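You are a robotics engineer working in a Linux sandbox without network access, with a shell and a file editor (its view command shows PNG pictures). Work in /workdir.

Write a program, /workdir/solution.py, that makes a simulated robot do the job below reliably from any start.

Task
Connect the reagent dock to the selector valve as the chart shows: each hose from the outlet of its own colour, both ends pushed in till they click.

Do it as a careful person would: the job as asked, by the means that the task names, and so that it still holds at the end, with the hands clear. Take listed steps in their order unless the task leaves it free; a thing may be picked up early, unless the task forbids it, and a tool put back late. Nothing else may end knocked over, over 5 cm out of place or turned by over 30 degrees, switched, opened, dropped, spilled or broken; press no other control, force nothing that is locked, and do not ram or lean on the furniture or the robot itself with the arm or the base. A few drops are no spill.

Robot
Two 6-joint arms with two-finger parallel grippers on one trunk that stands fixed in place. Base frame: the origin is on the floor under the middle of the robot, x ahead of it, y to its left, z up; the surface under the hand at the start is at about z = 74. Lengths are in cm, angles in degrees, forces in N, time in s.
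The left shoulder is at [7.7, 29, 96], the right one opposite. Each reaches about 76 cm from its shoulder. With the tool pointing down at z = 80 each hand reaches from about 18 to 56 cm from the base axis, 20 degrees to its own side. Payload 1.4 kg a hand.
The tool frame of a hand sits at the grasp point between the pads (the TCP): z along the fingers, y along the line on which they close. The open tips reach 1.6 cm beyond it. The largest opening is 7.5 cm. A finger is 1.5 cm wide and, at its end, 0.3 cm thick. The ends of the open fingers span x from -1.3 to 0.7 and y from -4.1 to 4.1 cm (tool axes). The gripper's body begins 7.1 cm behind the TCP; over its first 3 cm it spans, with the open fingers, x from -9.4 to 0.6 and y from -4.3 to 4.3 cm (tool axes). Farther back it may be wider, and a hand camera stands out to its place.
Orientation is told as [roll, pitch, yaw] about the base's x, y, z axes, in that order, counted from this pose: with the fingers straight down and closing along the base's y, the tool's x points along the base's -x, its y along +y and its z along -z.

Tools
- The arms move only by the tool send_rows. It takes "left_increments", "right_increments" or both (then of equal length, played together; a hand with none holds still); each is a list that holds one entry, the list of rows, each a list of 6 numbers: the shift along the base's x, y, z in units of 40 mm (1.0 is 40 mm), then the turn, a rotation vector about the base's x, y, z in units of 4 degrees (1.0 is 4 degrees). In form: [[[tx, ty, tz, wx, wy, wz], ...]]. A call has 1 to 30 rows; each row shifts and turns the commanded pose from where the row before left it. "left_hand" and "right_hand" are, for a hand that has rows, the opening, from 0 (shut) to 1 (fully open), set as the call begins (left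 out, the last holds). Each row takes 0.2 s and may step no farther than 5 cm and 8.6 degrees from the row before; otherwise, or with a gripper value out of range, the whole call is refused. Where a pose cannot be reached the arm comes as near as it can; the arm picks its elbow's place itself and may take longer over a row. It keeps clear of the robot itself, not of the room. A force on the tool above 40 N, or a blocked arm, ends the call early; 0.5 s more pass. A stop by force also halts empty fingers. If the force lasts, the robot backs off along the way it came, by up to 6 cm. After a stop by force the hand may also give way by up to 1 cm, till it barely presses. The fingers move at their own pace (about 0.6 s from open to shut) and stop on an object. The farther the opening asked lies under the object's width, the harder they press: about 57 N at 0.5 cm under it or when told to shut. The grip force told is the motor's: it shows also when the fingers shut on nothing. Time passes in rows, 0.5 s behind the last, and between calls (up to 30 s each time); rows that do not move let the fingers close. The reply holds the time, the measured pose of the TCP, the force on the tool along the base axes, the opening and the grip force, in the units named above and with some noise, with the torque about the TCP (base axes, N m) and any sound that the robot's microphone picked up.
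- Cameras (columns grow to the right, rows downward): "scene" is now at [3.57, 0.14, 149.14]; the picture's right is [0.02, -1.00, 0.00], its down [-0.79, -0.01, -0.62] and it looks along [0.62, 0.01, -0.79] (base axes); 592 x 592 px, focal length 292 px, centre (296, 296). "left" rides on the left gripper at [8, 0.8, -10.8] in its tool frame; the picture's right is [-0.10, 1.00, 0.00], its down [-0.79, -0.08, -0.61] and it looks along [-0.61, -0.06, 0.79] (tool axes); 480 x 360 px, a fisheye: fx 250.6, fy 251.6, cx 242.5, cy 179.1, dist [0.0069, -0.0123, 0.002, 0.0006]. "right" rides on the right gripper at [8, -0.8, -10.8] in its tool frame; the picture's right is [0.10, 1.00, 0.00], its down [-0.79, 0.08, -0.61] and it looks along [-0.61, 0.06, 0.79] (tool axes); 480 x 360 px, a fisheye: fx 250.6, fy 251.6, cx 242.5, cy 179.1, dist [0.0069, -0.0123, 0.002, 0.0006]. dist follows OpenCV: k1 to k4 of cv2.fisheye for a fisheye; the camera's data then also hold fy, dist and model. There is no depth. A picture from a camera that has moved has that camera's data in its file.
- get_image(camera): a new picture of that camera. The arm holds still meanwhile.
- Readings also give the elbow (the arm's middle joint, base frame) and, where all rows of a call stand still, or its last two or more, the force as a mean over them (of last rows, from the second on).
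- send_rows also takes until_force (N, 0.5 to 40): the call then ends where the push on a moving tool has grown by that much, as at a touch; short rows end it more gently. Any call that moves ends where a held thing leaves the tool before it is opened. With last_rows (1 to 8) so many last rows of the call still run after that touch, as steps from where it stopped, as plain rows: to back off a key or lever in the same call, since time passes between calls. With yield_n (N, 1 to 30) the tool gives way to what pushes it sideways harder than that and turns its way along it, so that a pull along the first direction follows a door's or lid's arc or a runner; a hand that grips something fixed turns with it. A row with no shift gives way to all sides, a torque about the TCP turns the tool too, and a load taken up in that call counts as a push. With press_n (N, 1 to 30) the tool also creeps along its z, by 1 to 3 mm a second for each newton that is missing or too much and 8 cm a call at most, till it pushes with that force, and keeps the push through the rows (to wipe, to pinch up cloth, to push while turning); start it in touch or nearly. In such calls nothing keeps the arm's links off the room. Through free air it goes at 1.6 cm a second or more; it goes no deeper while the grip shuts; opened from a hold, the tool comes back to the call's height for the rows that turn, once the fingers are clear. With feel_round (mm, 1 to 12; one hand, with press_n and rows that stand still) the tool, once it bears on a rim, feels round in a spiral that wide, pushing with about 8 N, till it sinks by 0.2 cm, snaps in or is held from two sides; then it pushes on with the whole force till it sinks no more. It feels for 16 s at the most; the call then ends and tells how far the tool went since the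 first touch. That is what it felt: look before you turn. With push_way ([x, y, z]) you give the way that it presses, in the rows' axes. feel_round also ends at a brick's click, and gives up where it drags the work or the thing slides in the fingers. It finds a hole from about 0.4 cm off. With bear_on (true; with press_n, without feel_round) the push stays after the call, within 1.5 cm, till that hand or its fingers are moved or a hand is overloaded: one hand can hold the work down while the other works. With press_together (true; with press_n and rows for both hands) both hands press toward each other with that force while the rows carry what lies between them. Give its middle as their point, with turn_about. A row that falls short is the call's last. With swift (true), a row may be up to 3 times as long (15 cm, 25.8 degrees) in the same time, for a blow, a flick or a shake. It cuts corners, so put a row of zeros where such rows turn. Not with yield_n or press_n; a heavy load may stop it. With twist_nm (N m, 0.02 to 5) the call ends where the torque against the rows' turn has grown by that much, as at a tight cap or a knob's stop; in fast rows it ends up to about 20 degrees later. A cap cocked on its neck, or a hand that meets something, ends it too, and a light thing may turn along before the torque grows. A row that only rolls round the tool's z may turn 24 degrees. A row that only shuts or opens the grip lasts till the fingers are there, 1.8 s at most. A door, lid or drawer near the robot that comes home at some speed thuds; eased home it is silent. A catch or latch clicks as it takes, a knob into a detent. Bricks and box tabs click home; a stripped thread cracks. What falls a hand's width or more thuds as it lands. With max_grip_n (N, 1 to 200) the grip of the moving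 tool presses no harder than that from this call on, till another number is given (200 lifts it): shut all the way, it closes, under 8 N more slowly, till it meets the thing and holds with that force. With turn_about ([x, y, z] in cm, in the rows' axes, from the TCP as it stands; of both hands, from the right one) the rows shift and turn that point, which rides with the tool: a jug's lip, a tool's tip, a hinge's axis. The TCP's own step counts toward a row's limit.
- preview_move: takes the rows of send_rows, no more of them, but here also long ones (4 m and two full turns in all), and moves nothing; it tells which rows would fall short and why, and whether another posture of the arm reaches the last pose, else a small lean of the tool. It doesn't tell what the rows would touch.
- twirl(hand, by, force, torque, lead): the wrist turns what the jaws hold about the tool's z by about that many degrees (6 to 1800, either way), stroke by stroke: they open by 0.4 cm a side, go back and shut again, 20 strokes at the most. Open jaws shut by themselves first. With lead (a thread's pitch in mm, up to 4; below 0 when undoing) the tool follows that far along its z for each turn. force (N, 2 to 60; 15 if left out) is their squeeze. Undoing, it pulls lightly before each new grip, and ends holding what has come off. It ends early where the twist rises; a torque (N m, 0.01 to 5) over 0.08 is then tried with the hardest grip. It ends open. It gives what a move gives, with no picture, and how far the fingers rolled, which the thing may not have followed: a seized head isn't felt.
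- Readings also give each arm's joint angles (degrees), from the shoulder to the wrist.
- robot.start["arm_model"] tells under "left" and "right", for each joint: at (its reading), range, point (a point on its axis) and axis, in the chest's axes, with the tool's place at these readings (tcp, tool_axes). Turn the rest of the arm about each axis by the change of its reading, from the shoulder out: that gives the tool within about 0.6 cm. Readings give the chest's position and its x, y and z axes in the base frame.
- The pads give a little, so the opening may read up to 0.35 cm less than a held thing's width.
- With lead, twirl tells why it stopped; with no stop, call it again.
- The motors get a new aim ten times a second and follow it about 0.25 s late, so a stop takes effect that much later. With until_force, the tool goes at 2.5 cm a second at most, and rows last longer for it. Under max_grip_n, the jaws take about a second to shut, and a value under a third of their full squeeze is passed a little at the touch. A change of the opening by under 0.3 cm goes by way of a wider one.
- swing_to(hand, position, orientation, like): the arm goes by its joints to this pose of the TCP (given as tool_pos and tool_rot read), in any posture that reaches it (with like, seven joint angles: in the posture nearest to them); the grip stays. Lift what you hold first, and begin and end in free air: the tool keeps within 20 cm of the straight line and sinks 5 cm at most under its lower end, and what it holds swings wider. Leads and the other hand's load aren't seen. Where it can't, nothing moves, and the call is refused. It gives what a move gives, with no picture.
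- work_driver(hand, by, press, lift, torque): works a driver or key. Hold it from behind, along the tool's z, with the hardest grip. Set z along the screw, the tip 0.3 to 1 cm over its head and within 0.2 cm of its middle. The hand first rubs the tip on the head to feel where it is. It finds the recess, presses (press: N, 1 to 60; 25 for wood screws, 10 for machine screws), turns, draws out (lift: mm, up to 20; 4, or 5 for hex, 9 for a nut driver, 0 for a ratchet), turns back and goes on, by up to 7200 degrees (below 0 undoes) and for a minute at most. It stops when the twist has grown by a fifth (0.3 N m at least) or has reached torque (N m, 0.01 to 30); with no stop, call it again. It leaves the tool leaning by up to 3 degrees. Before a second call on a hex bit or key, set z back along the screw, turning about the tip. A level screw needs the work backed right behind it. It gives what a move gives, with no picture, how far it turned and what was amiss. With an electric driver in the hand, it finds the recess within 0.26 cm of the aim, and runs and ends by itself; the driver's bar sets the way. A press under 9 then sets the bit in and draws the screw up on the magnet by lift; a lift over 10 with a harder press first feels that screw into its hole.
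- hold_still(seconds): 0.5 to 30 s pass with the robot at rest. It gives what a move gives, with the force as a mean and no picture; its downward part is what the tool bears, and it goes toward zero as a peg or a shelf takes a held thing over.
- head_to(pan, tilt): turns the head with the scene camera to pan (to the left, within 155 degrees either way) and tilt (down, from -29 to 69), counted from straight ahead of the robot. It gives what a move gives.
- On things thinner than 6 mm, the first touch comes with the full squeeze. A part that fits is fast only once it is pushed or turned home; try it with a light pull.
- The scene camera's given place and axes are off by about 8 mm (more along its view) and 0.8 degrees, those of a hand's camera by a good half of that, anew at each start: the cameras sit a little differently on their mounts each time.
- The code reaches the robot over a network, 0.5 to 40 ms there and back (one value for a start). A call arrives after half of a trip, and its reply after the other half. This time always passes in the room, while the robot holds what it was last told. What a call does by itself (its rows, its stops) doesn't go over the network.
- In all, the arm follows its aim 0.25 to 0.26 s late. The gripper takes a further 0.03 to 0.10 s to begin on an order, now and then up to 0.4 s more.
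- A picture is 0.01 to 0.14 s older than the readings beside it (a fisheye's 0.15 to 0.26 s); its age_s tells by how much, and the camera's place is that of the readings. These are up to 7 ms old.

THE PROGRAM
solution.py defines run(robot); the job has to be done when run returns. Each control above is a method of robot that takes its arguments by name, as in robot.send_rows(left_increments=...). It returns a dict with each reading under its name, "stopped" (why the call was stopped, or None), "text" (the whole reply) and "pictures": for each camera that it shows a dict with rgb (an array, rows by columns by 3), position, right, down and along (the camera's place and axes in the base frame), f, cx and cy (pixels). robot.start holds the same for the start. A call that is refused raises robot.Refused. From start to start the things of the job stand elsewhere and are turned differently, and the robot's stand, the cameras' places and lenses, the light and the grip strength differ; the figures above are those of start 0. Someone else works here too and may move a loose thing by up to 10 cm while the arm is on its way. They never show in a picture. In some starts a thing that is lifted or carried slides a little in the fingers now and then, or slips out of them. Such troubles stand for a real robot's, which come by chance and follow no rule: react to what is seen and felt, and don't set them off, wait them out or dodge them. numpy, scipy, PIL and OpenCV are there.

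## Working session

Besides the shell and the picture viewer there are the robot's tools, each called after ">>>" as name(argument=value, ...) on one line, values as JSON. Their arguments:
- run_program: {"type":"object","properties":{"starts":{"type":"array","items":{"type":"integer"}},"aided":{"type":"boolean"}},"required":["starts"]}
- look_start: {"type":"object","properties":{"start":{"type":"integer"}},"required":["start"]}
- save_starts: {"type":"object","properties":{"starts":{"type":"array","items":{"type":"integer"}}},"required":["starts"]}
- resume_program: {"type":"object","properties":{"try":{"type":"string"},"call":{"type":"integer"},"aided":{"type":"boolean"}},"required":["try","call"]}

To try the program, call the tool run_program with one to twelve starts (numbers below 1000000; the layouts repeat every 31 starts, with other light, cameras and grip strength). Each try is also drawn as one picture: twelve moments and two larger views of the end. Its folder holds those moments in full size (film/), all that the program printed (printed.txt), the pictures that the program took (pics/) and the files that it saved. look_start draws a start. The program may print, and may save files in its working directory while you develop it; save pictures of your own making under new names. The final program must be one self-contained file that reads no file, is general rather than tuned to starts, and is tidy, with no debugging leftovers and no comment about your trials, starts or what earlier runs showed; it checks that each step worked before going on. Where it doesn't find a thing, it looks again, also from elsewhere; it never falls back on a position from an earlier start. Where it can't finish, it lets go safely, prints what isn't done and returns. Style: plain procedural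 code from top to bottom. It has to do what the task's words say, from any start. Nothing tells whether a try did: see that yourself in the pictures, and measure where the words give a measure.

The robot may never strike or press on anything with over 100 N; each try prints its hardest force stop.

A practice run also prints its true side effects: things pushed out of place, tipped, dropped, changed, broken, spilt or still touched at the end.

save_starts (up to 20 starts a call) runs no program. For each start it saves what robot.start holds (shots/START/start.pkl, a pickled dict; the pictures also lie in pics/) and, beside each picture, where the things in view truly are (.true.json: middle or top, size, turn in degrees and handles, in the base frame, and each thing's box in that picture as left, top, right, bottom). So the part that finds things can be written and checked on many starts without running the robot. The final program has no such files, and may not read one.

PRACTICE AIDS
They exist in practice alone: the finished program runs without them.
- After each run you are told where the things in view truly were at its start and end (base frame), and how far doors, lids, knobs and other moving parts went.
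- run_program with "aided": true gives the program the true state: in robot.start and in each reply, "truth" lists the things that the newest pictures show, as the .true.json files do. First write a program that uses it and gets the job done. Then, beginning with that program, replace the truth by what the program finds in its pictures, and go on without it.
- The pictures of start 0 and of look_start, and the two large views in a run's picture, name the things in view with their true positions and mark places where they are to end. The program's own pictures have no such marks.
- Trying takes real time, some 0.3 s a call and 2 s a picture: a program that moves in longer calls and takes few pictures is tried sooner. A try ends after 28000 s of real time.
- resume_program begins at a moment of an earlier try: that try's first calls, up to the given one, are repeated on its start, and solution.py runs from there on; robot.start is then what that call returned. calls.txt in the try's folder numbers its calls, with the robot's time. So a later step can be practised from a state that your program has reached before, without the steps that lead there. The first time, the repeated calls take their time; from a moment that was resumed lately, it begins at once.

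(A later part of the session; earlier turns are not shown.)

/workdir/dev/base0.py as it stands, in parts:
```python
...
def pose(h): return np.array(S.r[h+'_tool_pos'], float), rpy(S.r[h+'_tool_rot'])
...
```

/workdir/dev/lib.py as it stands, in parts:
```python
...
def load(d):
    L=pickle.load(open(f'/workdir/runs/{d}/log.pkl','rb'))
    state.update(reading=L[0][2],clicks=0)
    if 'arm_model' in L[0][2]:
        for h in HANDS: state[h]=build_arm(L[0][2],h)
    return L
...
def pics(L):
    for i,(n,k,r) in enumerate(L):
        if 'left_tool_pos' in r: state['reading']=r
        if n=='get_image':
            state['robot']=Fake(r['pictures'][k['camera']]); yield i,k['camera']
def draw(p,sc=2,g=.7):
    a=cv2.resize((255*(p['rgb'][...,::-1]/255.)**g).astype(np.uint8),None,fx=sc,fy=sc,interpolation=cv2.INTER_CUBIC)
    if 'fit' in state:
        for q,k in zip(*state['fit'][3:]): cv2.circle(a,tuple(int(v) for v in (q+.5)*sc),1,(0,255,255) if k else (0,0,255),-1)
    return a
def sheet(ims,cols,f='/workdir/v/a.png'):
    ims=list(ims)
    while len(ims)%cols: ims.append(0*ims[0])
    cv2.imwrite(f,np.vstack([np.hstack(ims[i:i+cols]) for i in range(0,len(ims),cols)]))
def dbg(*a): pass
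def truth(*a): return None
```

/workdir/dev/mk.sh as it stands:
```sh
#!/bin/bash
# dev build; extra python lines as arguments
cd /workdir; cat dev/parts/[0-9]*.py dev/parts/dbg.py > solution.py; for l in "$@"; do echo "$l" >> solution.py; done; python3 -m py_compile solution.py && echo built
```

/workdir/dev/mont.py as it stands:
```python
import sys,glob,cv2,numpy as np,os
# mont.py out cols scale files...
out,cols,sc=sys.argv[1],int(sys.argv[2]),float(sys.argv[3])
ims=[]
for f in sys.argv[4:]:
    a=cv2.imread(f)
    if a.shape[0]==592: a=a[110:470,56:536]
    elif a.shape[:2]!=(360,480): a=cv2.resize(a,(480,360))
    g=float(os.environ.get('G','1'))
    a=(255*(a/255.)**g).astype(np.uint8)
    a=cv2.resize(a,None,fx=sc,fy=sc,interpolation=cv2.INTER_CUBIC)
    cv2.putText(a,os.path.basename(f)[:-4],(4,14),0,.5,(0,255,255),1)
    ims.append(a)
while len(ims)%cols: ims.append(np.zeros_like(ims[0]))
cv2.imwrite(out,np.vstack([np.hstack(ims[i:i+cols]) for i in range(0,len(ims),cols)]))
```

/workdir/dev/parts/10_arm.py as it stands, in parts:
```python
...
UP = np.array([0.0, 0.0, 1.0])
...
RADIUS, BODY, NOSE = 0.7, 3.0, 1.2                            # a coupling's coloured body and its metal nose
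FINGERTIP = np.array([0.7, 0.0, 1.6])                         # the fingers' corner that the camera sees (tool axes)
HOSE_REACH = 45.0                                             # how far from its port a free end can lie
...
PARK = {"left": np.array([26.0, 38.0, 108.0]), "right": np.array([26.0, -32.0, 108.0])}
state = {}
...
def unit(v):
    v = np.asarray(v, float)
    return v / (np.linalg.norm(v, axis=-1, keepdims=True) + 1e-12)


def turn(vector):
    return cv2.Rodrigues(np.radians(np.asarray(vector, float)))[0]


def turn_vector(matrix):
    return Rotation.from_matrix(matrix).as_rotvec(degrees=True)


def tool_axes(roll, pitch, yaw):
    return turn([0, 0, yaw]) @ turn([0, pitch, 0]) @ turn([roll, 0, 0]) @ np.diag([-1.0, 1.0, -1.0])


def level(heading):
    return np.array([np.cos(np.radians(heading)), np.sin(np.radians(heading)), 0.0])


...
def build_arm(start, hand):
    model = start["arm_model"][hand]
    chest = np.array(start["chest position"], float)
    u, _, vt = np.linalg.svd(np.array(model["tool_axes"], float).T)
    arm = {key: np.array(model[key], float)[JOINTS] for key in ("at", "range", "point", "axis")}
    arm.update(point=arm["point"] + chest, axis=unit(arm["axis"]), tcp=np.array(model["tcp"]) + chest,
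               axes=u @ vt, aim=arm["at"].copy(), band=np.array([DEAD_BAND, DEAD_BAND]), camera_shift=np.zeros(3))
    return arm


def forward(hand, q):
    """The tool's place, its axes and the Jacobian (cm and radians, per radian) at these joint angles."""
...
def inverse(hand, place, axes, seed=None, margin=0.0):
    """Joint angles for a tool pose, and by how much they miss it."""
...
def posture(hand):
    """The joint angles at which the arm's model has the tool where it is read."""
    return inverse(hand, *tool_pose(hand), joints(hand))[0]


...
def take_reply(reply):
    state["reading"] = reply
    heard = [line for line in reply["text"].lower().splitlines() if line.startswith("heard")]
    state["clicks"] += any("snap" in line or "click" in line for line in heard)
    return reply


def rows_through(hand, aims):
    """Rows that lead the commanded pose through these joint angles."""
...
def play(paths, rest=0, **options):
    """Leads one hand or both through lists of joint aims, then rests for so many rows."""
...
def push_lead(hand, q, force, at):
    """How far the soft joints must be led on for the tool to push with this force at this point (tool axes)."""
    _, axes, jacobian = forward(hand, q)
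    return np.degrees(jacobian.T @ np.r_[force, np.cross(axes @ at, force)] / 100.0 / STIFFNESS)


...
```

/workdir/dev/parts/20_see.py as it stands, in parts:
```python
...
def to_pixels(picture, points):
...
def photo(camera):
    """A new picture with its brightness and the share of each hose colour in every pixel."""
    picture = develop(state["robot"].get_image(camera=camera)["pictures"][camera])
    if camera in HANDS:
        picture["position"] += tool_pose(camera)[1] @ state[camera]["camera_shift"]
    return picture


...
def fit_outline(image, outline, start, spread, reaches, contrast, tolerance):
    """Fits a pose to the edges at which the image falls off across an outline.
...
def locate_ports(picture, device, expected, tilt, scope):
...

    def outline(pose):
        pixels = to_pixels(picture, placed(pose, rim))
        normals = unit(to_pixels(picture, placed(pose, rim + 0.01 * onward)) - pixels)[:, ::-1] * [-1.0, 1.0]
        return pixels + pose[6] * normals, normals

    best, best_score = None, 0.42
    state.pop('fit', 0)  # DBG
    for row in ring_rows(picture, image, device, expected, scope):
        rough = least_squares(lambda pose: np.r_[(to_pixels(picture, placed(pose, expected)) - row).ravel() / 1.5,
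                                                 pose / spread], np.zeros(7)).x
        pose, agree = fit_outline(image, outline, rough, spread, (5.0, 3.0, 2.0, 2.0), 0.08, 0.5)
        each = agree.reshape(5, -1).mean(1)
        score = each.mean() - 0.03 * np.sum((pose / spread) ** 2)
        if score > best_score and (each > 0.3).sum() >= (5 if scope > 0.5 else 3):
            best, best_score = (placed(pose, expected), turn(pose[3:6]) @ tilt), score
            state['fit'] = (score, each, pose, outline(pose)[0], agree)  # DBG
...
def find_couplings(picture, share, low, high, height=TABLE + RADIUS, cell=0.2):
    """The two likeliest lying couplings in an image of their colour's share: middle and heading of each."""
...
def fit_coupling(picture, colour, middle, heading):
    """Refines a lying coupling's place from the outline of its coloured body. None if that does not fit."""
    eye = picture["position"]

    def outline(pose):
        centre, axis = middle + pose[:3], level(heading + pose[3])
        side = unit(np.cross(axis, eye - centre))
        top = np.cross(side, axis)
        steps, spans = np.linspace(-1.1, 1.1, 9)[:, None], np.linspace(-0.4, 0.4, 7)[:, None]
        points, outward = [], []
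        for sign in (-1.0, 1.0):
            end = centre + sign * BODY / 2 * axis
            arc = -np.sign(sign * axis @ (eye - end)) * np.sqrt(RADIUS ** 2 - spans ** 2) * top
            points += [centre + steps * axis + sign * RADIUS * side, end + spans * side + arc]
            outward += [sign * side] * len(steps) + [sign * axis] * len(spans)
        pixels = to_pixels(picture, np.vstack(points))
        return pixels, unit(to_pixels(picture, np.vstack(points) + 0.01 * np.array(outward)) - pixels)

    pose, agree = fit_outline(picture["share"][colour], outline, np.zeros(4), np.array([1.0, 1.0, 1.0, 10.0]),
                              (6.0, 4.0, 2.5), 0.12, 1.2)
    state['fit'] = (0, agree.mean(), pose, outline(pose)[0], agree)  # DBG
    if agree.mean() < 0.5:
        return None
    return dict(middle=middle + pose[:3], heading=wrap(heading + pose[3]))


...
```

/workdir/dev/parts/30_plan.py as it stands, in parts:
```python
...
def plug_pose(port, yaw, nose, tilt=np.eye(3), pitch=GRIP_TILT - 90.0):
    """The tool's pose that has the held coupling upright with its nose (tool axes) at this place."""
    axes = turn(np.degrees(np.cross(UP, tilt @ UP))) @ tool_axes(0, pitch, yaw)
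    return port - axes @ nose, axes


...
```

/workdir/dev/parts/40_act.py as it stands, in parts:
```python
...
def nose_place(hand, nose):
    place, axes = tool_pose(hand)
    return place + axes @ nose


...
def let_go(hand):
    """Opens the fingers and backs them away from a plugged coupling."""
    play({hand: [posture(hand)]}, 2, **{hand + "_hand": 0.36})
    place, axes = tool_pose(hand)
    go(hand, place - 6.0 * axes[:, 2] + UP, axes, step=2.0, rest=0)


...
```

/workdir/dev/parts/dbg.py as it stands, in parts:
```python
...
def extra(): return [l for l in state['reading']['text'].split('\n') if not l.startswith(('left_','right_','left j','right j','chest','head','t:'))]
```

View /workdir/runs/018_start1/film.png

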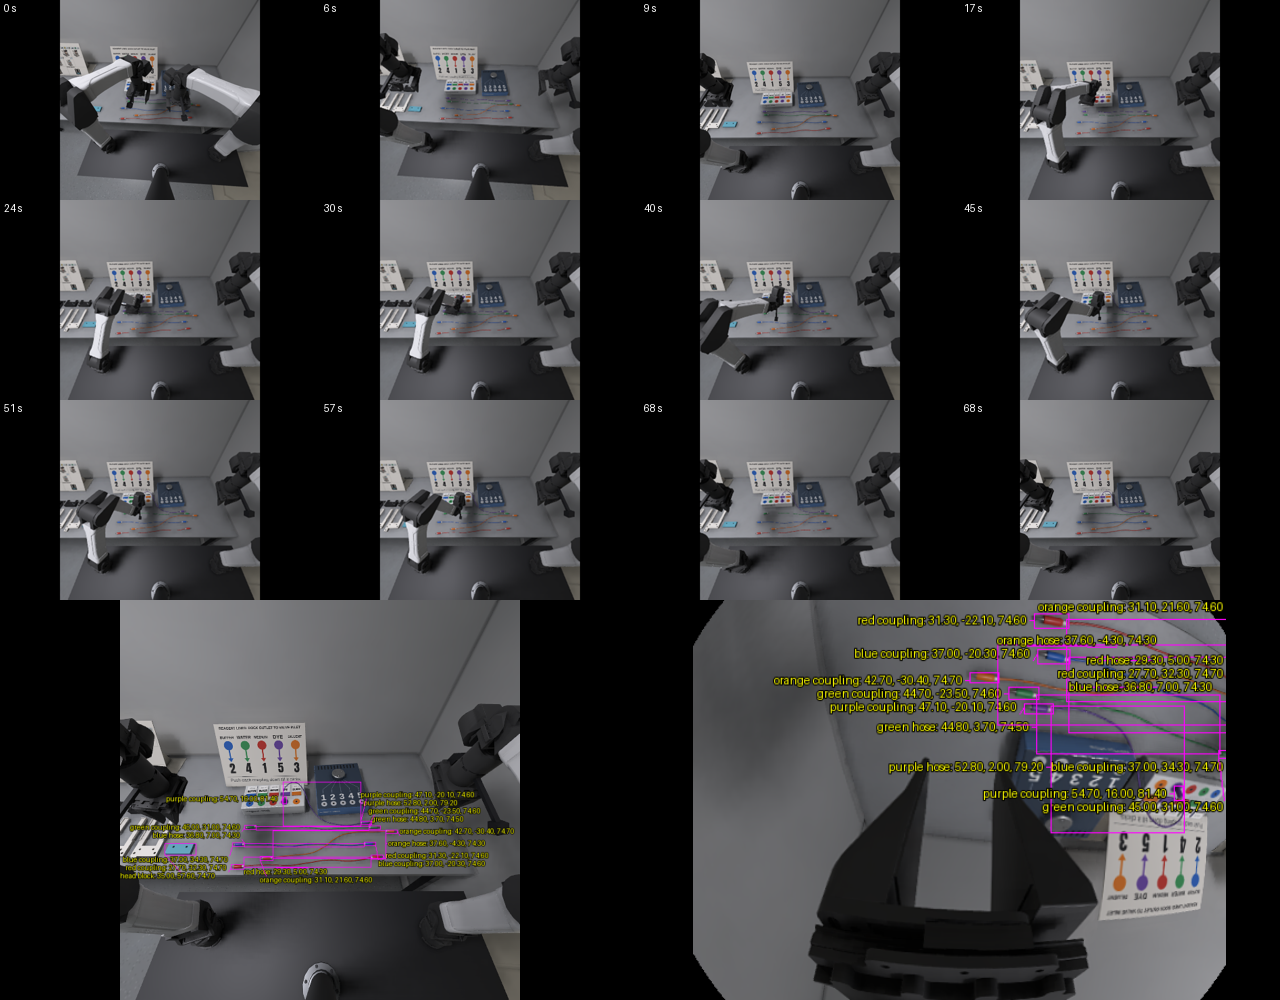

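```bash
cd /workdir && cat > dev/t10.py <<'E'
exec(open('/workdir/dev/lib.py').read())
import re
ims=[]
for d in sys.argv[1:]:
    L=load(d)
    txt=open(f'/workdir/runs/{d}/dbg.txt').read().split('\n')
    for l in txt:
        m=re.search(r'camera shift (\w+) \[(.*)\]',l)
        if m: state[m[1]]['camera_shift']=np.array(m[2].split(),float)
    looks={}
    for l in txt:
        if 'STEP' in l: col=l.split()[4]
        m=re.search(r'look \(array\(\[(.*?)\]\), (-?\d+)\)',l)
        if m: looks[int(l.split()[0])]=(col,np.array(m[1].split(','),float),float(m[2]))
    for i,cam in pics(L):
        if i in looks:
            col,mid,hd=looks[i]; p=photo(cam); f=fit_coupling(p,col,mid,hd)
            a=draw(p,4); u,v=(to_pixels(p,mid)*4).astype(int)
            a=np.pad(a,((200,200),(200,200),(0,0)))[v+200-130:v+200+130,u+200-130:u+200+130].copy()
            cv2.putText(a,f'{d[-7:]} {i} d={np.linalg.norm(mid-p["position"]):.1f}',(3,14),0,.45,(0,255,255)); ims.append(a)
sheet(ims[:20],5)
E
python3 dev/t10.py 018_start1 018_start11 018_start4 018_start0
```

```text
(no output)
```

View /workdir/v/a.png

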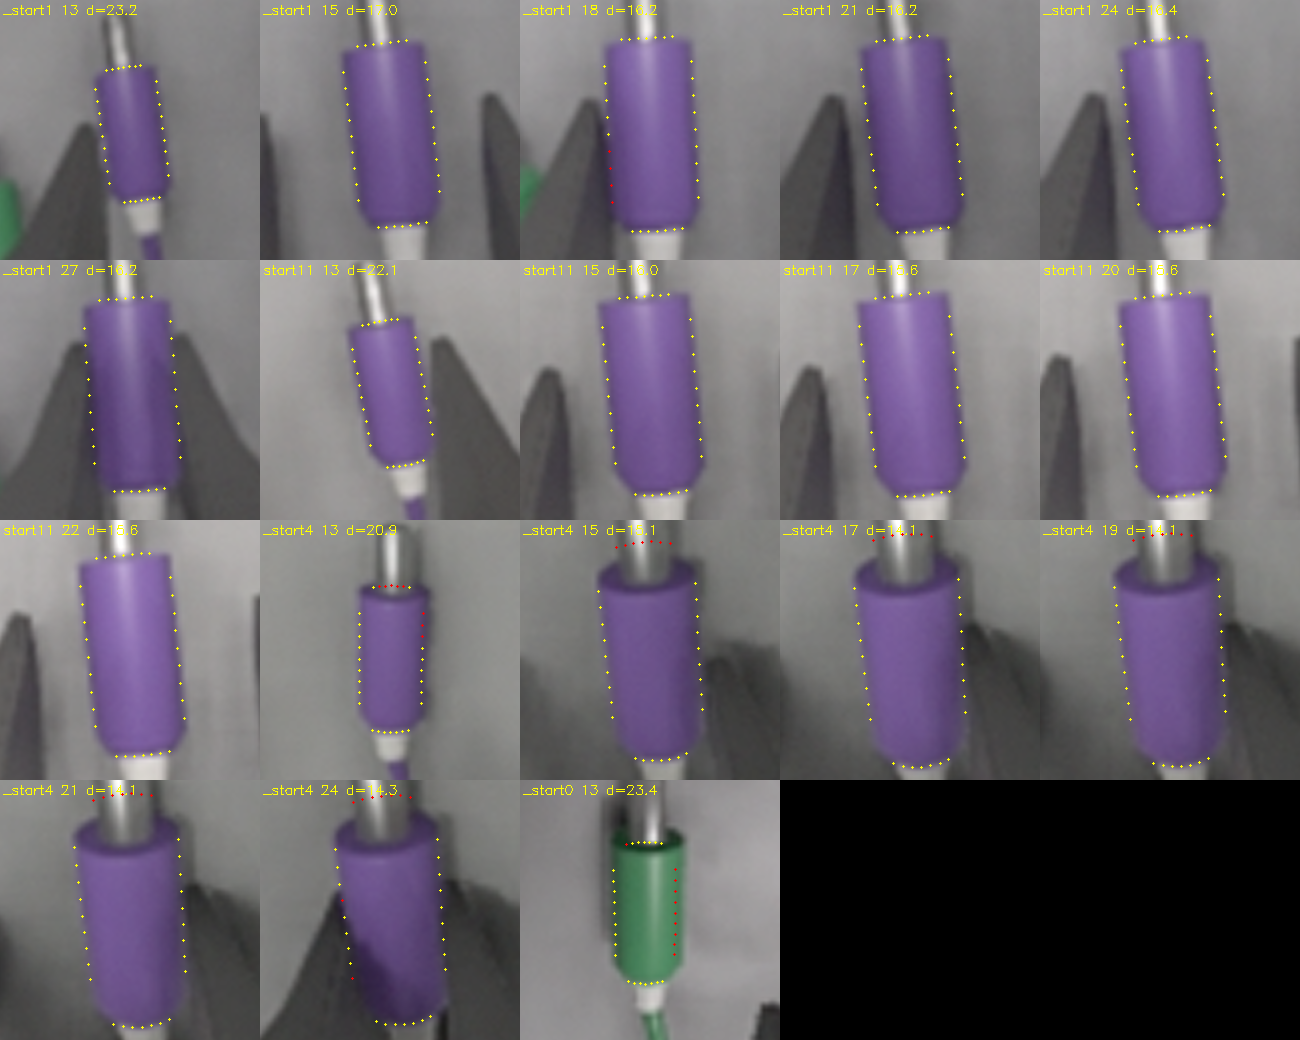

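```bash
cd /workdir && python3 - <<'E'
exec(open('/workdir/dev/lib.py').read())
L=load('018_start1')
for i in (13,27,43,47):
  print([t for t in L[i][2]['truth'] if t['name']=='purple coupling'][:1])
for i in range(43,52):
  n,k,r=L[i]; print(i,n,{a:(b if 'incr' not in a else np.array(b[0]).sum(0)*4) for a,b in k.items()}, r['left_tool_pos'],r['left_tool_rot'],r['left_force'],r['left_finger_gap'],[l for l in r['text'].split('\n') if not l.startswith(('left_','right_','left j','right j','chest','head','t:'))])
L=load('018_start11')
for i in range(13,26):
  n,k,r=L[i]; print(i,n, r['left_tool_pos'],r['left_tool_rot'],r['left_force'],r['left_finger_gap'])
E
G=0.7 python3 dev/mont.py v/a.png 3 0.9 runs/018_start1/pics/0{15,17,31,38,42,44}_left.png
```

```text
[{'name': 'purple coupling', 'centre': [47.2, 32.3, 74.7], 'size': [1.4, 1.4, 4.9], 'yaw': 1.0, 'tilt': 90, 'foot_top_z': [73.7, 75.6]}]
[{'name': 'purple coupling', 'centre': [48.0, 32.3, 74.7], 'size': [1.4, 1.4, 4.9], 'yaw': -4.0, 'tilt': 90, 'foot_top_z': [73.7, 75.6]}]
[{'name': 'purple coupling', 'centre': [54.3, 16.0, 82.3], 'size': [1.4, 1.4, 4.9], 'yaw': 148.0, 'tilt': 6, 'foot_top_z': [79.8, 84.8]}]
[{'name': 'purple coupling', 'centre': [54.8, 16.0, 81.4], 'size': [1.4, 1.4, 4.9], 'yaw': 161.0, 'tilt': 4, 'foot_top_z': [78.9, 83.9]}]
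43 send_rows {'left_increments': array([ 0.2 , -0.  , -0.02, -0.03,  0.03, -0.03])} [52.69, 15.89, 83.18] [-7.9, -61.8, 9.8] [-5.8, 0.6, 5.3] 1.2 []
44 send_rows {'left_increments': array([-3.81,  1.19, -3.64,  3.14,  7.76, -0.31])} [52.52, 15.86, 82.89] [-7.8, -61.8, 9.6] [2.3, -2.0, 9.1] 1.2 []
45 send_rows {'left_increments': array([0., 0., 0., 0., 0., 0.]), 'press_n': 16.0, 'push_way': [0.0, 0.0, -1.0]} [52.57, 15.89, 82.39] [-7.9, -62.4, 10.1] [-6.0, -0.6, 19.2] 1.2 []
46 send_rows {'left_increments': array([0., 0., 0., 0., 0., 0.]), 'press_n': 26.0, 'push_way': [0.0, 0.0, -1.0]} [52.98, 15.92, 81.64] [-7.1, -64.7, 10.5] [-14.8, 0.5, 26.2] 1.17 ['heard: snap']
47 send_rows {'left_increments': array([  5.93,  -1.9 ,   5.44,  -4.33, -17.48,   2.2 ])} [53.38, 15.83, 81.81] [-6.7, -69.8, 12.8] [-22.7, 1.5, 23.4] 1.17 []
48 send_rows {'left_increments': array([ 0.4 , -0.09,  0.17,  1.18, -4.96,  2.67]), 'left_hand': 0.36} [54.28, 15.38, 81.89] [-11.9, -70.7, 16.8] [6.1, -1.0, -3.7] 2.07 ['stops so far: 1, the hardest at 40 N', 'stopped in row 2 (left hand): the force on the tool passed its limit at 40 N (the readings are from after the stop); the commanded pose is now the measured one']
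49 send_rows {'left_increments': array([0., 0., 0., 0., 0., 0.]), 'left_hand': 0.4} [54.25, 15.49, 81.91] [-11.4, -70.8, 16.7] [5.0, -1.7, -3.8] 2.96 ['stops so far: 1, the hardest at 40 N']
50 send_rows {'left_increments': array([ 0.34, -0.06, 10.65, -0.36, -1.25,  0.37])} [53.86, 15.76, 91.6] [-12.4, -71.3, 17.8] [-1.3, 2.6, -4.1] 2.96 ['stops so far: 1, the hardest at 40 N']
51 send_rows {'left_increments': array([-24.75,  23.86,  15.52,   3.58,  61.25,   2.06])} [29.52, 39.78, 106.67] [4.9, -9.5, -0.8] [-1.3, -2.4, -5.6] 2.96 ['stops so far: 1, the hardest at 40 N']Traceback (most recent call last):
  File "<stdin>", line 9, in <module>
KeyError: 'left_tool_pos'
```

View /workdir/v/a.png

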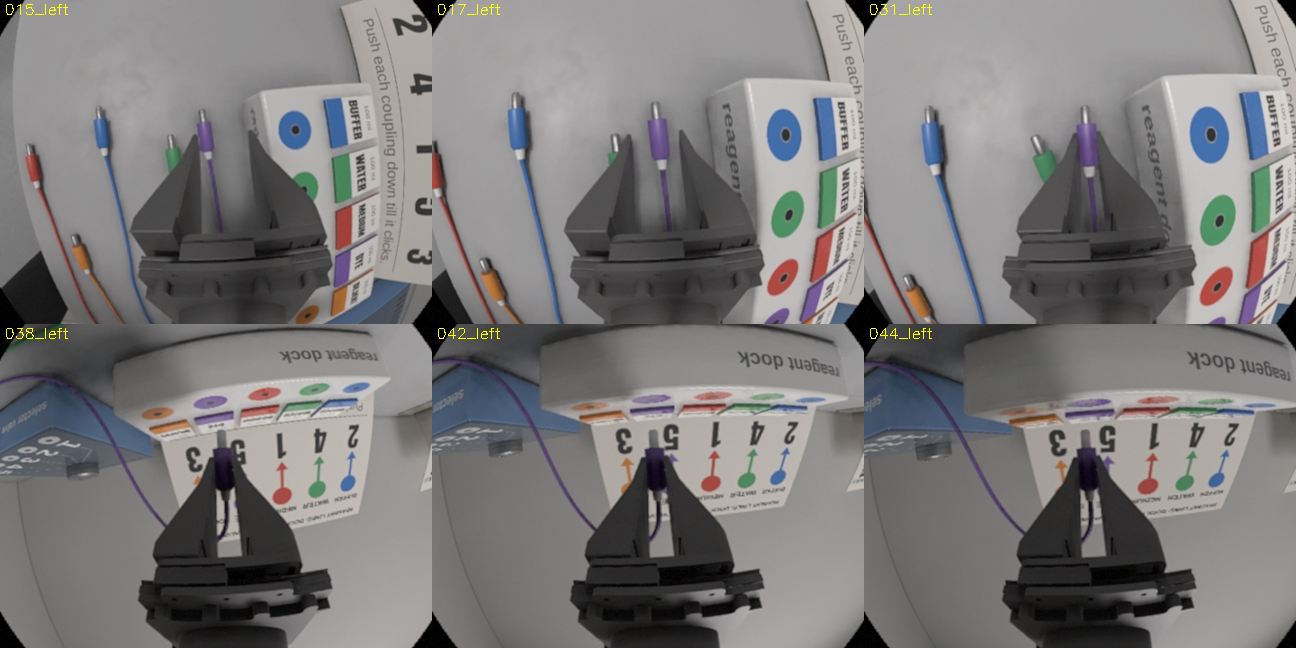

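```bash
cd /workdir && cat > dev/t11.py <<'E'
exec(open('/workdir/dev/lib.py').read())
import re,itertools
for d in sys.argv[1:]:
    L=load(d)
    for i,cam in pics(L):
        if cam=='scene' or i<11: continue
        p=photo(cam); T=[t for t in L[i][2].get('truth',[]) if 'coupling' in t['name'] and t['tilt']>80]
        F=[]
        for t in T:
            c=np.array(t['centre']); col=t['name'].split()[0]
            if np.linalg.norm(c-p['position'])>32: continue
            f=find_couplings(p,p['share'][col],c-6,c+6,74.7,.15)
            if not f: continue
            g=fit_coupling(p,col,f[0]['middle'],f[0]['heading'])
            if g and state['fit'][1]>.9:
                F.append((col,c,g['middle']+ (-0.0)*level(g['heading']),np.linalg.norm(g['middle']-p['position'])))
        if len(F)>=3:
            # true camera from rays
            rays=np.array([unit(f[2]-p['position']) for f in F]); P=np.array([f[1] for f in F])
            def res(x): return np.r_[((unit((P-p['position']-x[:3])@turn(x[3:]).T)-rays)/0.004).ravel(),x/[2,2,2,4,4,4]]
            x=least_squares(res,np.zeros(6)).x
            print(d,i,x,[(f[0][0],round(f[3],1),round(f[3]/np.linalg.norm(f[1]-p['position']-x[:3]),3)) for f in F])
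E
python3 dev/t11.py 018_start1 018_start11 018_start4 018_start0 | sed 's/np.float64//g' | cut -c1-220
```

```text
018_start1 13 [ 0.3   0.23  1.7  -0.13 -1.27  2.02] [('b', (24.3), (1.044)), ('r', (28.4), (1.028)), ('p', (23.2), (1.038))]
018_start11 13 [-0.06 -0.29 -0.5  -2.15 -1.57 -0.7 ] [('b', (24.1), (1.141)), ('g', (27.8), (1.265)), ('p', (22.1), (1.078)), ('o', (20.7), (1.05))]
018_start11 15 [-0.    0.49 -0.22 -0.1  -1.1   0.1 ] [('b', (19.3), (1.119)), ('p', (16.0), (1.042)), ('o', (15.8), (1.034))]
018_start11 17 [-0.03  0.26  0.07  0.03 -0.34  0.33] [('b', (18.9), (1.113)), ('p', (15.6), (1.025)), ('o', (15.7), (1.032))]
018_start11 20 [-0.06  0.21  0.2  -0.   -0.21  0.37] [('b', (18.8), (1.113)), ('p', (15.6), (1.024)), ('o', (15.6), (1.033))]
018_start11 22 [-0.03  0.22  0.24  0.03 -0.22  0.45] [('b', (18.8), (1.112)), ('p', (15.6), (1.025)), ('o', (15.7), (1.034))]
```

```bash
cd /workdir && cat > dev/x1.py <<'E'
def show(tag, hand, place):
    r = state['reading']
    dbg(tag, r[hand+'_tool_pos'], r[hand+'_tool_rot'], r[hand+'_force'], truth(state['colour'] + ' coupling', place), extra())
def push_home(hand, yaw, nose, tilt):
    clicks = state["clicks"]
    place, axes = plug_pose(nose_place(hand, nose), yaw, nose, tilt)
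    q, _ = inverse(hand, place, axes, posture(hand))
    push = push_lead(hand, q, -11.0 * UP, nose)
    led, led_axes, _ = forward(hand, q + push)
    push *= min(1.0, 9.5 / np.linalg.norm(led - place), 17.0 / np.linalg.norm(turn_vector(led_axes @ axes.T)))
    play({hand: [q + part * push for part in (0.6, 0.8, 1.0)]}, 1)
    show('ff', hand, place)
    R = state['robot']
    if VAR == 2:
        rows = rows_through(hand, [q + part * push for part in (1.2, 1.4, 1.6, 1.8, 2.0)])
        take_reply(R.send_rows(**{hand + "_increments": [rows + [[0.0] * 6] * 3]}, press_n=22, push_way=[0.0, 0.0, -1.0]))
        show('press', hand, place)
    else:
        take_reply(R.send_rows(**{hand + "_increments": [[[0.0] * 6] * 8]}, press_n=22, push_way=[0.0, 0.0, -1.0]))
        show('press', hand, place)
    take_reply(R.send_rows(**{hand + "_increments": [[[0, 0, -0.1, 0, 0, 0.0]] * 5]}, until_force=0.5))
    show('until', hand, place)
    state[hand]['aim'] = posture(hand)
    play({hand: []}, 2); show('rest', hand, place)
    play({hand: []}, 3, **{hand + '_hand': .36}); show('open', hand, place)
    let_go(hand); show('gone', hand, place)
    raise SystemExit
E
dev/mk.sh "REPLAY=('runs/018_start1',44)" "VAR=2" "$(cat dev/x1.py)"; sed -n 42,50p runs/018_start1/calls.txt | cut -c1-120
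```

```text
built
42 52.5 s send_rows
43 53.5 s send_rows
44 54.8 s send_rows
45 56.6 s send_rows
46 58.3 s send_rows
47 59.6 s send_rows
48 60.4 s send_rows
49 61.9 s send_rows
50 63.1 s send_rows
```

>>> resume_program(try="018_start1", call=44, aided=true)

```text
start 1: the program ran to its end; ended at 70 s after 6 calls; force stops 0; side effects: none; picture: runs/019_start1/film.png
truly, at the start (base frame, cm): blue hose middle [36.8, 7.0, 74.3]; blue coupling middle [37.0, 34.3, 74.7], turned 1.0 degrees; blue coupling middle [37.0, -20.3, 74.6], turned 0.0 degrees; green hose middle [43.5, 3.0, 74.3]; green coupling middle [43.8, 30.3, 74.7], turned 1.0 degrees; green coupling middle [43.8, -24.3, 74.6], turned 0.0 degrees; red hose middle [29.3, 5.0, 74.3]; red coupling middle [27.7, 32.3, 74.7], turned 5.0 degrees; red coupling middle [31.3, -22.1, 74.6], turned 4.0 degrees; purple hose middle [46.9, 5.0, 74.3]; purple coupling middle [47.2, 32.3, 74.7], turned 1.0 degrees; purple coupling middle [47.2, -22.3, 74.6], turned 0.0 degrees; orange hose middle [37.6, -4.3, 74.4]; orange coupling middle [31.1, 21.6, 74.6], turned -178.0 degrees; orange coupling middle [42.8, -30.3, 74.7], turned 180.0 degrees; reagent dock middle [58.6, 21.4, 77.3], turned -87.0 degrees
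truly, at the end (base frame, cm): blue hose middle [36.8, 7.0, 74.3]; blue coupling middle [37.0, 34.3, 74.7], turned 1.0 degrees; blue coupling middle [37.0, -20.3, 74.6], turned 0.0 degrees; green hose middle [44.8, 3.7, 74.5]; green coupling middle [45.0, 31.0, 74.6], turned 8.0 degrees; green coupling middle [44.7, -23.5, 74.6], turned 0.0 degrees; red hose middle [29.3, 5.0, 74.3]; red coupling middle [27.7, 32.3, 74.7], turned 5.0 degrees; red coupling middle [31.3, -22.1, 74.6], turned 4.0 degrees; purple hose middle [52.5, 1.9, 79.4]; purple coupling middle [54.5, 16.0, 81.4], turned 150.0 degrees; purple coupling middle [47.1, -20.1, 74.6], turned 4.0 degrees; orange hose middle [37.6, -4.3, 74.3]; orange coupling middle [31.1, 21.6, 74.6], turned -178.0 degrees; orange coupling middle [42.7, -30.4, 74.7], turned -180.0 degrees; reagent dock middle [58.6, 21.4, 77.3], turned -87.0 degrees
```

```bash
cd /workdir && tail -8 runs/019_start1/dbg.txt | cut -c1-330; dev/mk.sh "REPLAY=('runs/018_start1',44)" "VAR=1" "$(cat dev/x1.py)"
```

```text
  43   122   53.5     feel 0.2 [-0.13  0.   -0.65] ([54.3, 16.0, 82.3], 148.0, 6)
  44   122   54.8 ff [52.52, 15.86, 82.89] [-7.8, -61.8, 9.6] [2.3, -2.0, 9.1] ([54.3, 16.0, 82.2], 148.0, 7) []
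  45   142   64.3 press [52.71, 15.85, 82.29] [-8.4, -62.7, 10.7] [-0.1, 0.9, 2.8] ([54.4, 16.0, 81.4], 150.0, 7) ['heard: snap', 'stops so far: 1', 'stopped in row 8 (left hand): the arm was blocked; the commanded pose is now the measured one']
  46   144   64.9 until [52.78, 15.79, 82.47] [-8.7, -62.9, 11.0] [-0.3, -0.2, -0.1] ([54.4, 16.0, 81.4], 150.0, 6) ['stops so far: 1', "stopped in row 1 (left hand): the force on the tool changed by as much as was asked; the commanded pose now lies on the row's line, as far along as the tool got"]
  47   146   65.9 rest [52.79, 15.79, 82.47] [-8.7, -62.9, 11.0] [-0.8, -0.2, 0.7] ([54.4, 16.0, 81.4], 150.0, 6) ['stops so far: 1']
  48   148   67.2 open [52.78, 15.77, 82.47] [-8.7, -62.9, 11.0] [-0.6, 0.3, 0.8] ([54.5, 16.0, 81.4], 150.0, 2) ['stops so far: 1']
  50   150   69.7 gone [47.48, 15.49, 86.11] [-10.8, -63.1, 12.9] [6.9, -2.0, -5.0] ([54.5, 16.0, 81.4], 150.0, 2) ['stops so far: 1']
  50   150   69.7 END {'blue': ['dock', 'valve'], 'green': ['dock', 'valve'], 'red': ['dock', 'valve'], 'purple': ['dock', 'valve'], 'orange': ['dock', 'valve']} {'blue': 0, 'green': 0, 'red': 0, 'purple': 0, 'orange': 0}
built
```

>>> resume_program(try="018_start1", call=44, aided=true)

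```text
start 1: the program ran to its end; ended at 70 s after 6 calls; force stops 0; side effects: none; picture: runs/020_start1/film.png
truly, at the start (base frame, cm): blue hose middle [36.8, 7.0, 74.3]; blue coupling middle [37.0, 34.3, 74.7], turned 1.0 degrees; blue coupling middle [37.0, -20.3, 74.6], turned 0.0 degrees; green hose middle [43.5, 3.0, 74.3]; green coupling middle [43.8, 30.3, 74.7], turned 1.0 degrees; green coupling middle [43.8, -24.3, 74.6], turned 0.0 degrees; red hose middle [29.3, 5.0, 74.3]; red coupling middle [27.7, 32.3, 74.7], turned 5.0 degrees; red coupling middle [31.3, -22.1, 74.6], turned 4.0 degrees; purple hose middle [46.9, 5.0, 74.3]; purple coupling middle [47.2, 32.3, 74.7], turned 1.0 degrees; purple coupling middle [47.2, -22.3, 74.6], turned 0.0 degrees; orange hose middle [37.6, -4.3, 74.4]; orange coupling middle [31.1, 21.6, 74.6], turned -178.0 degrees; orange coupling middle [42.8, -30.3, 74.7], turned 180.0 degrees; reagent dock middle [58.6, 21.4, 77.3], turned -87.0 degrees
truly, at the end (base frame, cm): blue hose middle [36.8, 7.0, 74.3]; blue coupling middle [37.0, 34.3, 74.7], turned 1.0 degrees; blue coupling middle [37.0, -20.3, 74.6], turned 0.0 degrees; green hose middle [44.8, 3.7, 74.5]; green coupling middle [45.0, 31.0, 74.6], turned 8.0 degrees; green coupling middle [44.7, -23.5, 74.6], turned 0.0 degrees; red hose middle [29.3, 5.0, 74.3]; red coupling middle [27.7, 32.3, 74.7], turned 5.0 degrees; red coupling middle [31.3, -22.1, 74.6], turned 4.0 degrees; purple hose middle [52.7, 2.0, 79.3]; purple coupling middle [54.6, 16.0, 81.4], turned 157.0 degrees; purple coupling middle [47.1, -20.1, 74.6], turned 4.0 degrees; orange hose middle [37.6, -4.3, 74.3]; orange coupling middle [31.1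, 21.6, 74.6], turned -178.0 degrees; orange coupling middle [42.7, -30.4, 74.7], turned -180.0 degrees; reagent dock middle [58.6, 21.4, 77.3], turned -87.0 degrees
```

```bash
cd /workdir && tail -8 runs/020_start1/dbg.txt | cut -c1-330; python3 - <<'E'
exec(open('/workdir/dev/lib.py').read())
L=load('018_start11')
for i in range(12,26):
  n,k,r=L[i]
  if n=='send_rows': print(i,np.array(k['left_increments'][0]).sum(0)*4, r['left_tool_pos'],r['left_tool_rot'],r['left_force'],r['left_finger_gap'])
print(state['left']['range'].tolist(), inverse('left',PARK['left'],tool_axes(0,0,0)), inverse('right',PARK['right'],tool_axes(0,0,0)))
E
```

```text
  43    10   53.5     feel 0.2 [-0.13  0.   -0.65] ([54.3, 16.0, 82.3], 148.0, 6)
  44    10   54.8 ff [52.52, 15.86, 82.89] [-7.8, -61.8, 9.6] [2.3, -2.0, 9.1] ([54.3, 16.0, 82.2], 148.0, 7) []
  45    25   64.4 press [52.93, 15.9, 81.74] [-7.8, -63.8, 10.6] [-9.9, 0.9, 22.4] ([54.6, 16.0, 81.3], 156.0, 1) ['heard: snap']
  46    28   65.3 until [53.14, 15.86, 82.27] [-8.4, -64.7, 11.7] [-3.4, 0.2, 4.5] ([54.6, 16.0, 81.4], 157.0, 1) ["stopped in row 2 (left hand): the force on the tool changed by as much as was asked; the commanded pose now lies on the row's line, as far along as the tool got"]
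  47    30   66.2 rest [53.14, 15.86, 82.29] [-8.4, -64.7, 11.8] [-2.9, 1.3, 2.7] ([54.6, 16.0, 81.4], 157.0, 1) []
  48    31   67.6 open [53.13, 15.86, 82.28] [-8.4, -64.7, 11.8] [-1.7, 0.0, 2.2] ([54.6, 16.0, 81.4], 157.0, 0) []
  50    34   70.1 gone [47.57, 15.53, 85.26] [-9.6, -64.0, 12.4] [6.8, -2.1, -4.6] ([54.6, 16.0, 81.4], 157.0, 0) []
  50    34   70.1 END {'blue': ['dock', 'valve'], 'green': ['dock', 'valve'], 'red': ['dock', 'valve'], 'purple': ['dock', 'valve'], 'orange': ['dock', 'valve']} {'blue': 0, 'green': 0, 'red': 0, 'purple': 0, 'orange': 0}
12 [-0.39  0.15 -8.34  0.    0.    0.28] [39.87, 42.69, 81.74] [16.7, 25.7, -90.0] [0.3, 0.9, 3.6] 3.38
14 [ 3.41 -1.64 -4.74 -0.35 -3.28  7.7 ] [42.46, 41.1, 76.74] [18.2, 25.4, -82.8] [-7.1, 2.1, 4.2] 3.2
16 [-0.1   0.45 -2.17  0.61  0.81 -0.41] [42.39, 41.33, 76.28] [17.9, 28.9, -83.0] [-9.1, -7.1, 17.2] 3.22
18 [-0.75  0.01  2.51 -1.86 -1.1  -0.46] [42.25, 41.56, 76.65] [19.0, 26.5, -82.1] [7.0, -3.6, -4.1] 3.21
19 [ 0.38  0.06 -3.9  -0.76  1.19  0.78] [42.2, 41.51, 76.12] [18.1, 29.2, -82.7] [-13.7, -10.5, 23.9] 3.23
21 [-0.05 -0.02 -0.19 -0.5  -0.37  1.07] [42.2, 41.54, 76.09] [18.2, 29.6, -81.8] [-12.8, -10.0, 22.9] 3.23
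23 [-1.44 -0.02 -0.59  0.35  2.75 -1.35] [42.21, 41.53, 76.05] [17.9, 29.9, -82.4] [-3.3, -11.2, 23.3] 3.25
24 [0. 0. 0. 0. 0. 0.] [41.89, 41.65, 76.29] [17.7, 31.2, -82.3] [-1.9, -1.2, 2.8] 1.78
25 [0. 0. 0. 0. 0. 0.] [42.35, 41.63, 76.47] [18.8, 31.1, -81.8] [0.8, -1.0, 1.9] 2.96
[[-148.0, 173.0], [-88.0, 118.0], [2.0, 175.0], [-88.0, 88.0], [2.0, 178.0], [-118.0, 118.0]] (array([-18.18,   1.31,  78.64,  88.  ,  90.  , -18.18]), 6.6276763748260406) (array([-4.67, -1.29, 81.26, 88.  , 90.01, -4.68]), 6.61695308370579)
```

```bash
cd /workdir && python3 - <<'E'
import re
f='dev/parts/20_see.py'; s=open(f).read()
a=s.index('    def outline(pose):\n        centre, axis'); b=s.index('    pose, agree = fit_outline(picture["share"][colour]')
s=s[:a]+'''    def outline(pose):
        centre, axis = middle + pose[:3], level(heading + pose[3])
        side = unit(np.cross(axis, eye - centre))
        top = np.cross(side, axis)
        steps = np.linspace(-1.0, 1.1, 9)[:, None]
        points = [centre + steps * axis + sign * SEEN_RADIUS * side for sign in (-1.0, 1.0)]
        outward = [-side] * len(steps) + [side] * len(steps)
        for sign, radius, spans in ((1.0, SEEN_RADIUS, (0.44, 0.48, 0.52)), (-1.0, 0.55, (0.1, 0.25, 0.4))):
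            end, spans = centre + sign * SEEN_BODY / 2 * axis, np.r_[spans, np.negative(spans)][:, None]
            points.append(end + spans * side - np.sign(sign * axis @ (eye - end)) * np.sqrt(radius ** 2 - spans ** 2) * top)
            outward += [sign * axis] * len(spans)
        pixels = to_pixels(picture, np.vstack(points))
        return pixels, unit(to_pixels(picture, np.vstack(points) + 0.01 * np.array(outward)) - pixels)

'''+s[b:]
open(f,'w').write(s)
f='dev/parts/10_arm.py'; s=open(f).read()
s=s.replace('FINGERTIP =','SEEN_RADIUS, SEEN_BODY = 0.675, 2.87                          # how large its colour shows in a picture\nFINGERTIP =',1)
open(f,'w').write(s)
E
python3 dev/t11.py 018_start1 018_start11 018_start4 018_start0 010_start0 010_start3 010_start5| sed 's/np.float64//g' | cut -c1-220; python3 dev/t10.py 018_start1 018_start11 018_start4 018_start0
```

```text
018_start1 13 [ 0.49 -1.33  1.58 -4.24 -1.8   1.99] [('b', (23.3), (1.002)), ('r', (27.0), (0.98)), ('p', (22.2), (1.004)), ('o', (28.1), (1.007))]
018_start1 15 [-0.26 -0.88  1.77 -2.58  0.93  2.  ] [('b', (17.2), (1.01)), ('p', (16.3), (0.984)), ('o', (22.9), (1.004))]
018_start11 13 [-0.38  0.21 -0.66 -0.63 -0.65 -0.69] [('g', (23.7), (1.076)), ('p', (20.8), (1.013)), ('o', (19.7), (1.003))]
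018_start11 15 [ 0.01  0.5  -0.23 -0.07 -1.14  0.02] [('b', (17.9), (1.04)), ('p', (15.1), (0.988)), ('o', (15.0), (0.983))]
018_start11 17 [ 0.01  0.29  0.07  0.11 -0.51  0.23] [('b', (17.6), (1.033)), ('p', (14.9), (0.98)), ('o', (15.0), (0.985))]
018_start11 20 [-0.01  0.25  0.2   0.08 -0.41  0.23] [('b', (17.5), (1.032)), ('p', (14.9), (0.981)), ('o', (14.9), (0.985))]
018_start11 22 [ 0.01  0.25  0.24  0.07 -0.34  0.34] [('b', (17.5), (1.035)), ('p', (14.9), (0.981)), ('o', (15.0), (0.989))]
018_start4 13 [ 0.14 -0.04 -0.02  0.21 -0.65 -1.7 ] [('b', (21.4), (1.015)), ('r', (29.5), (1.035)), ('p', (20.6), (1.014)), ('o', (22.8), (1.01))]
018_start4 15 [ 0.03  0.02 -0.09  0.73 -0.04 -1.84] [('b', (16.2), (1.018)), ('r', (25.6), (1.036)), ('p', (15.0), (1.004))]
018_start4 17 [-0.01  0.04  0.    0.76  0.14 -1.9 ] [('b', (15.6), (1.026)), ('r', (25.2), (1.035)), ('p', (14.1), (1.0))]
018_start4 19 [-0.04  0.03  0.06  0.81  0.11 -1.97] [('b', (15.7), (1.026)), ('r', (25.2), (1.034)), ('p', (14.1), (0.994))]
018_start4 21 [-0.02  0.03  0.09  0.81  0.18 -1.94] [('b', (15.7), (1.028)), ('r', (25.2), (1.033)), ('p', (14.1), (0.998))]
```

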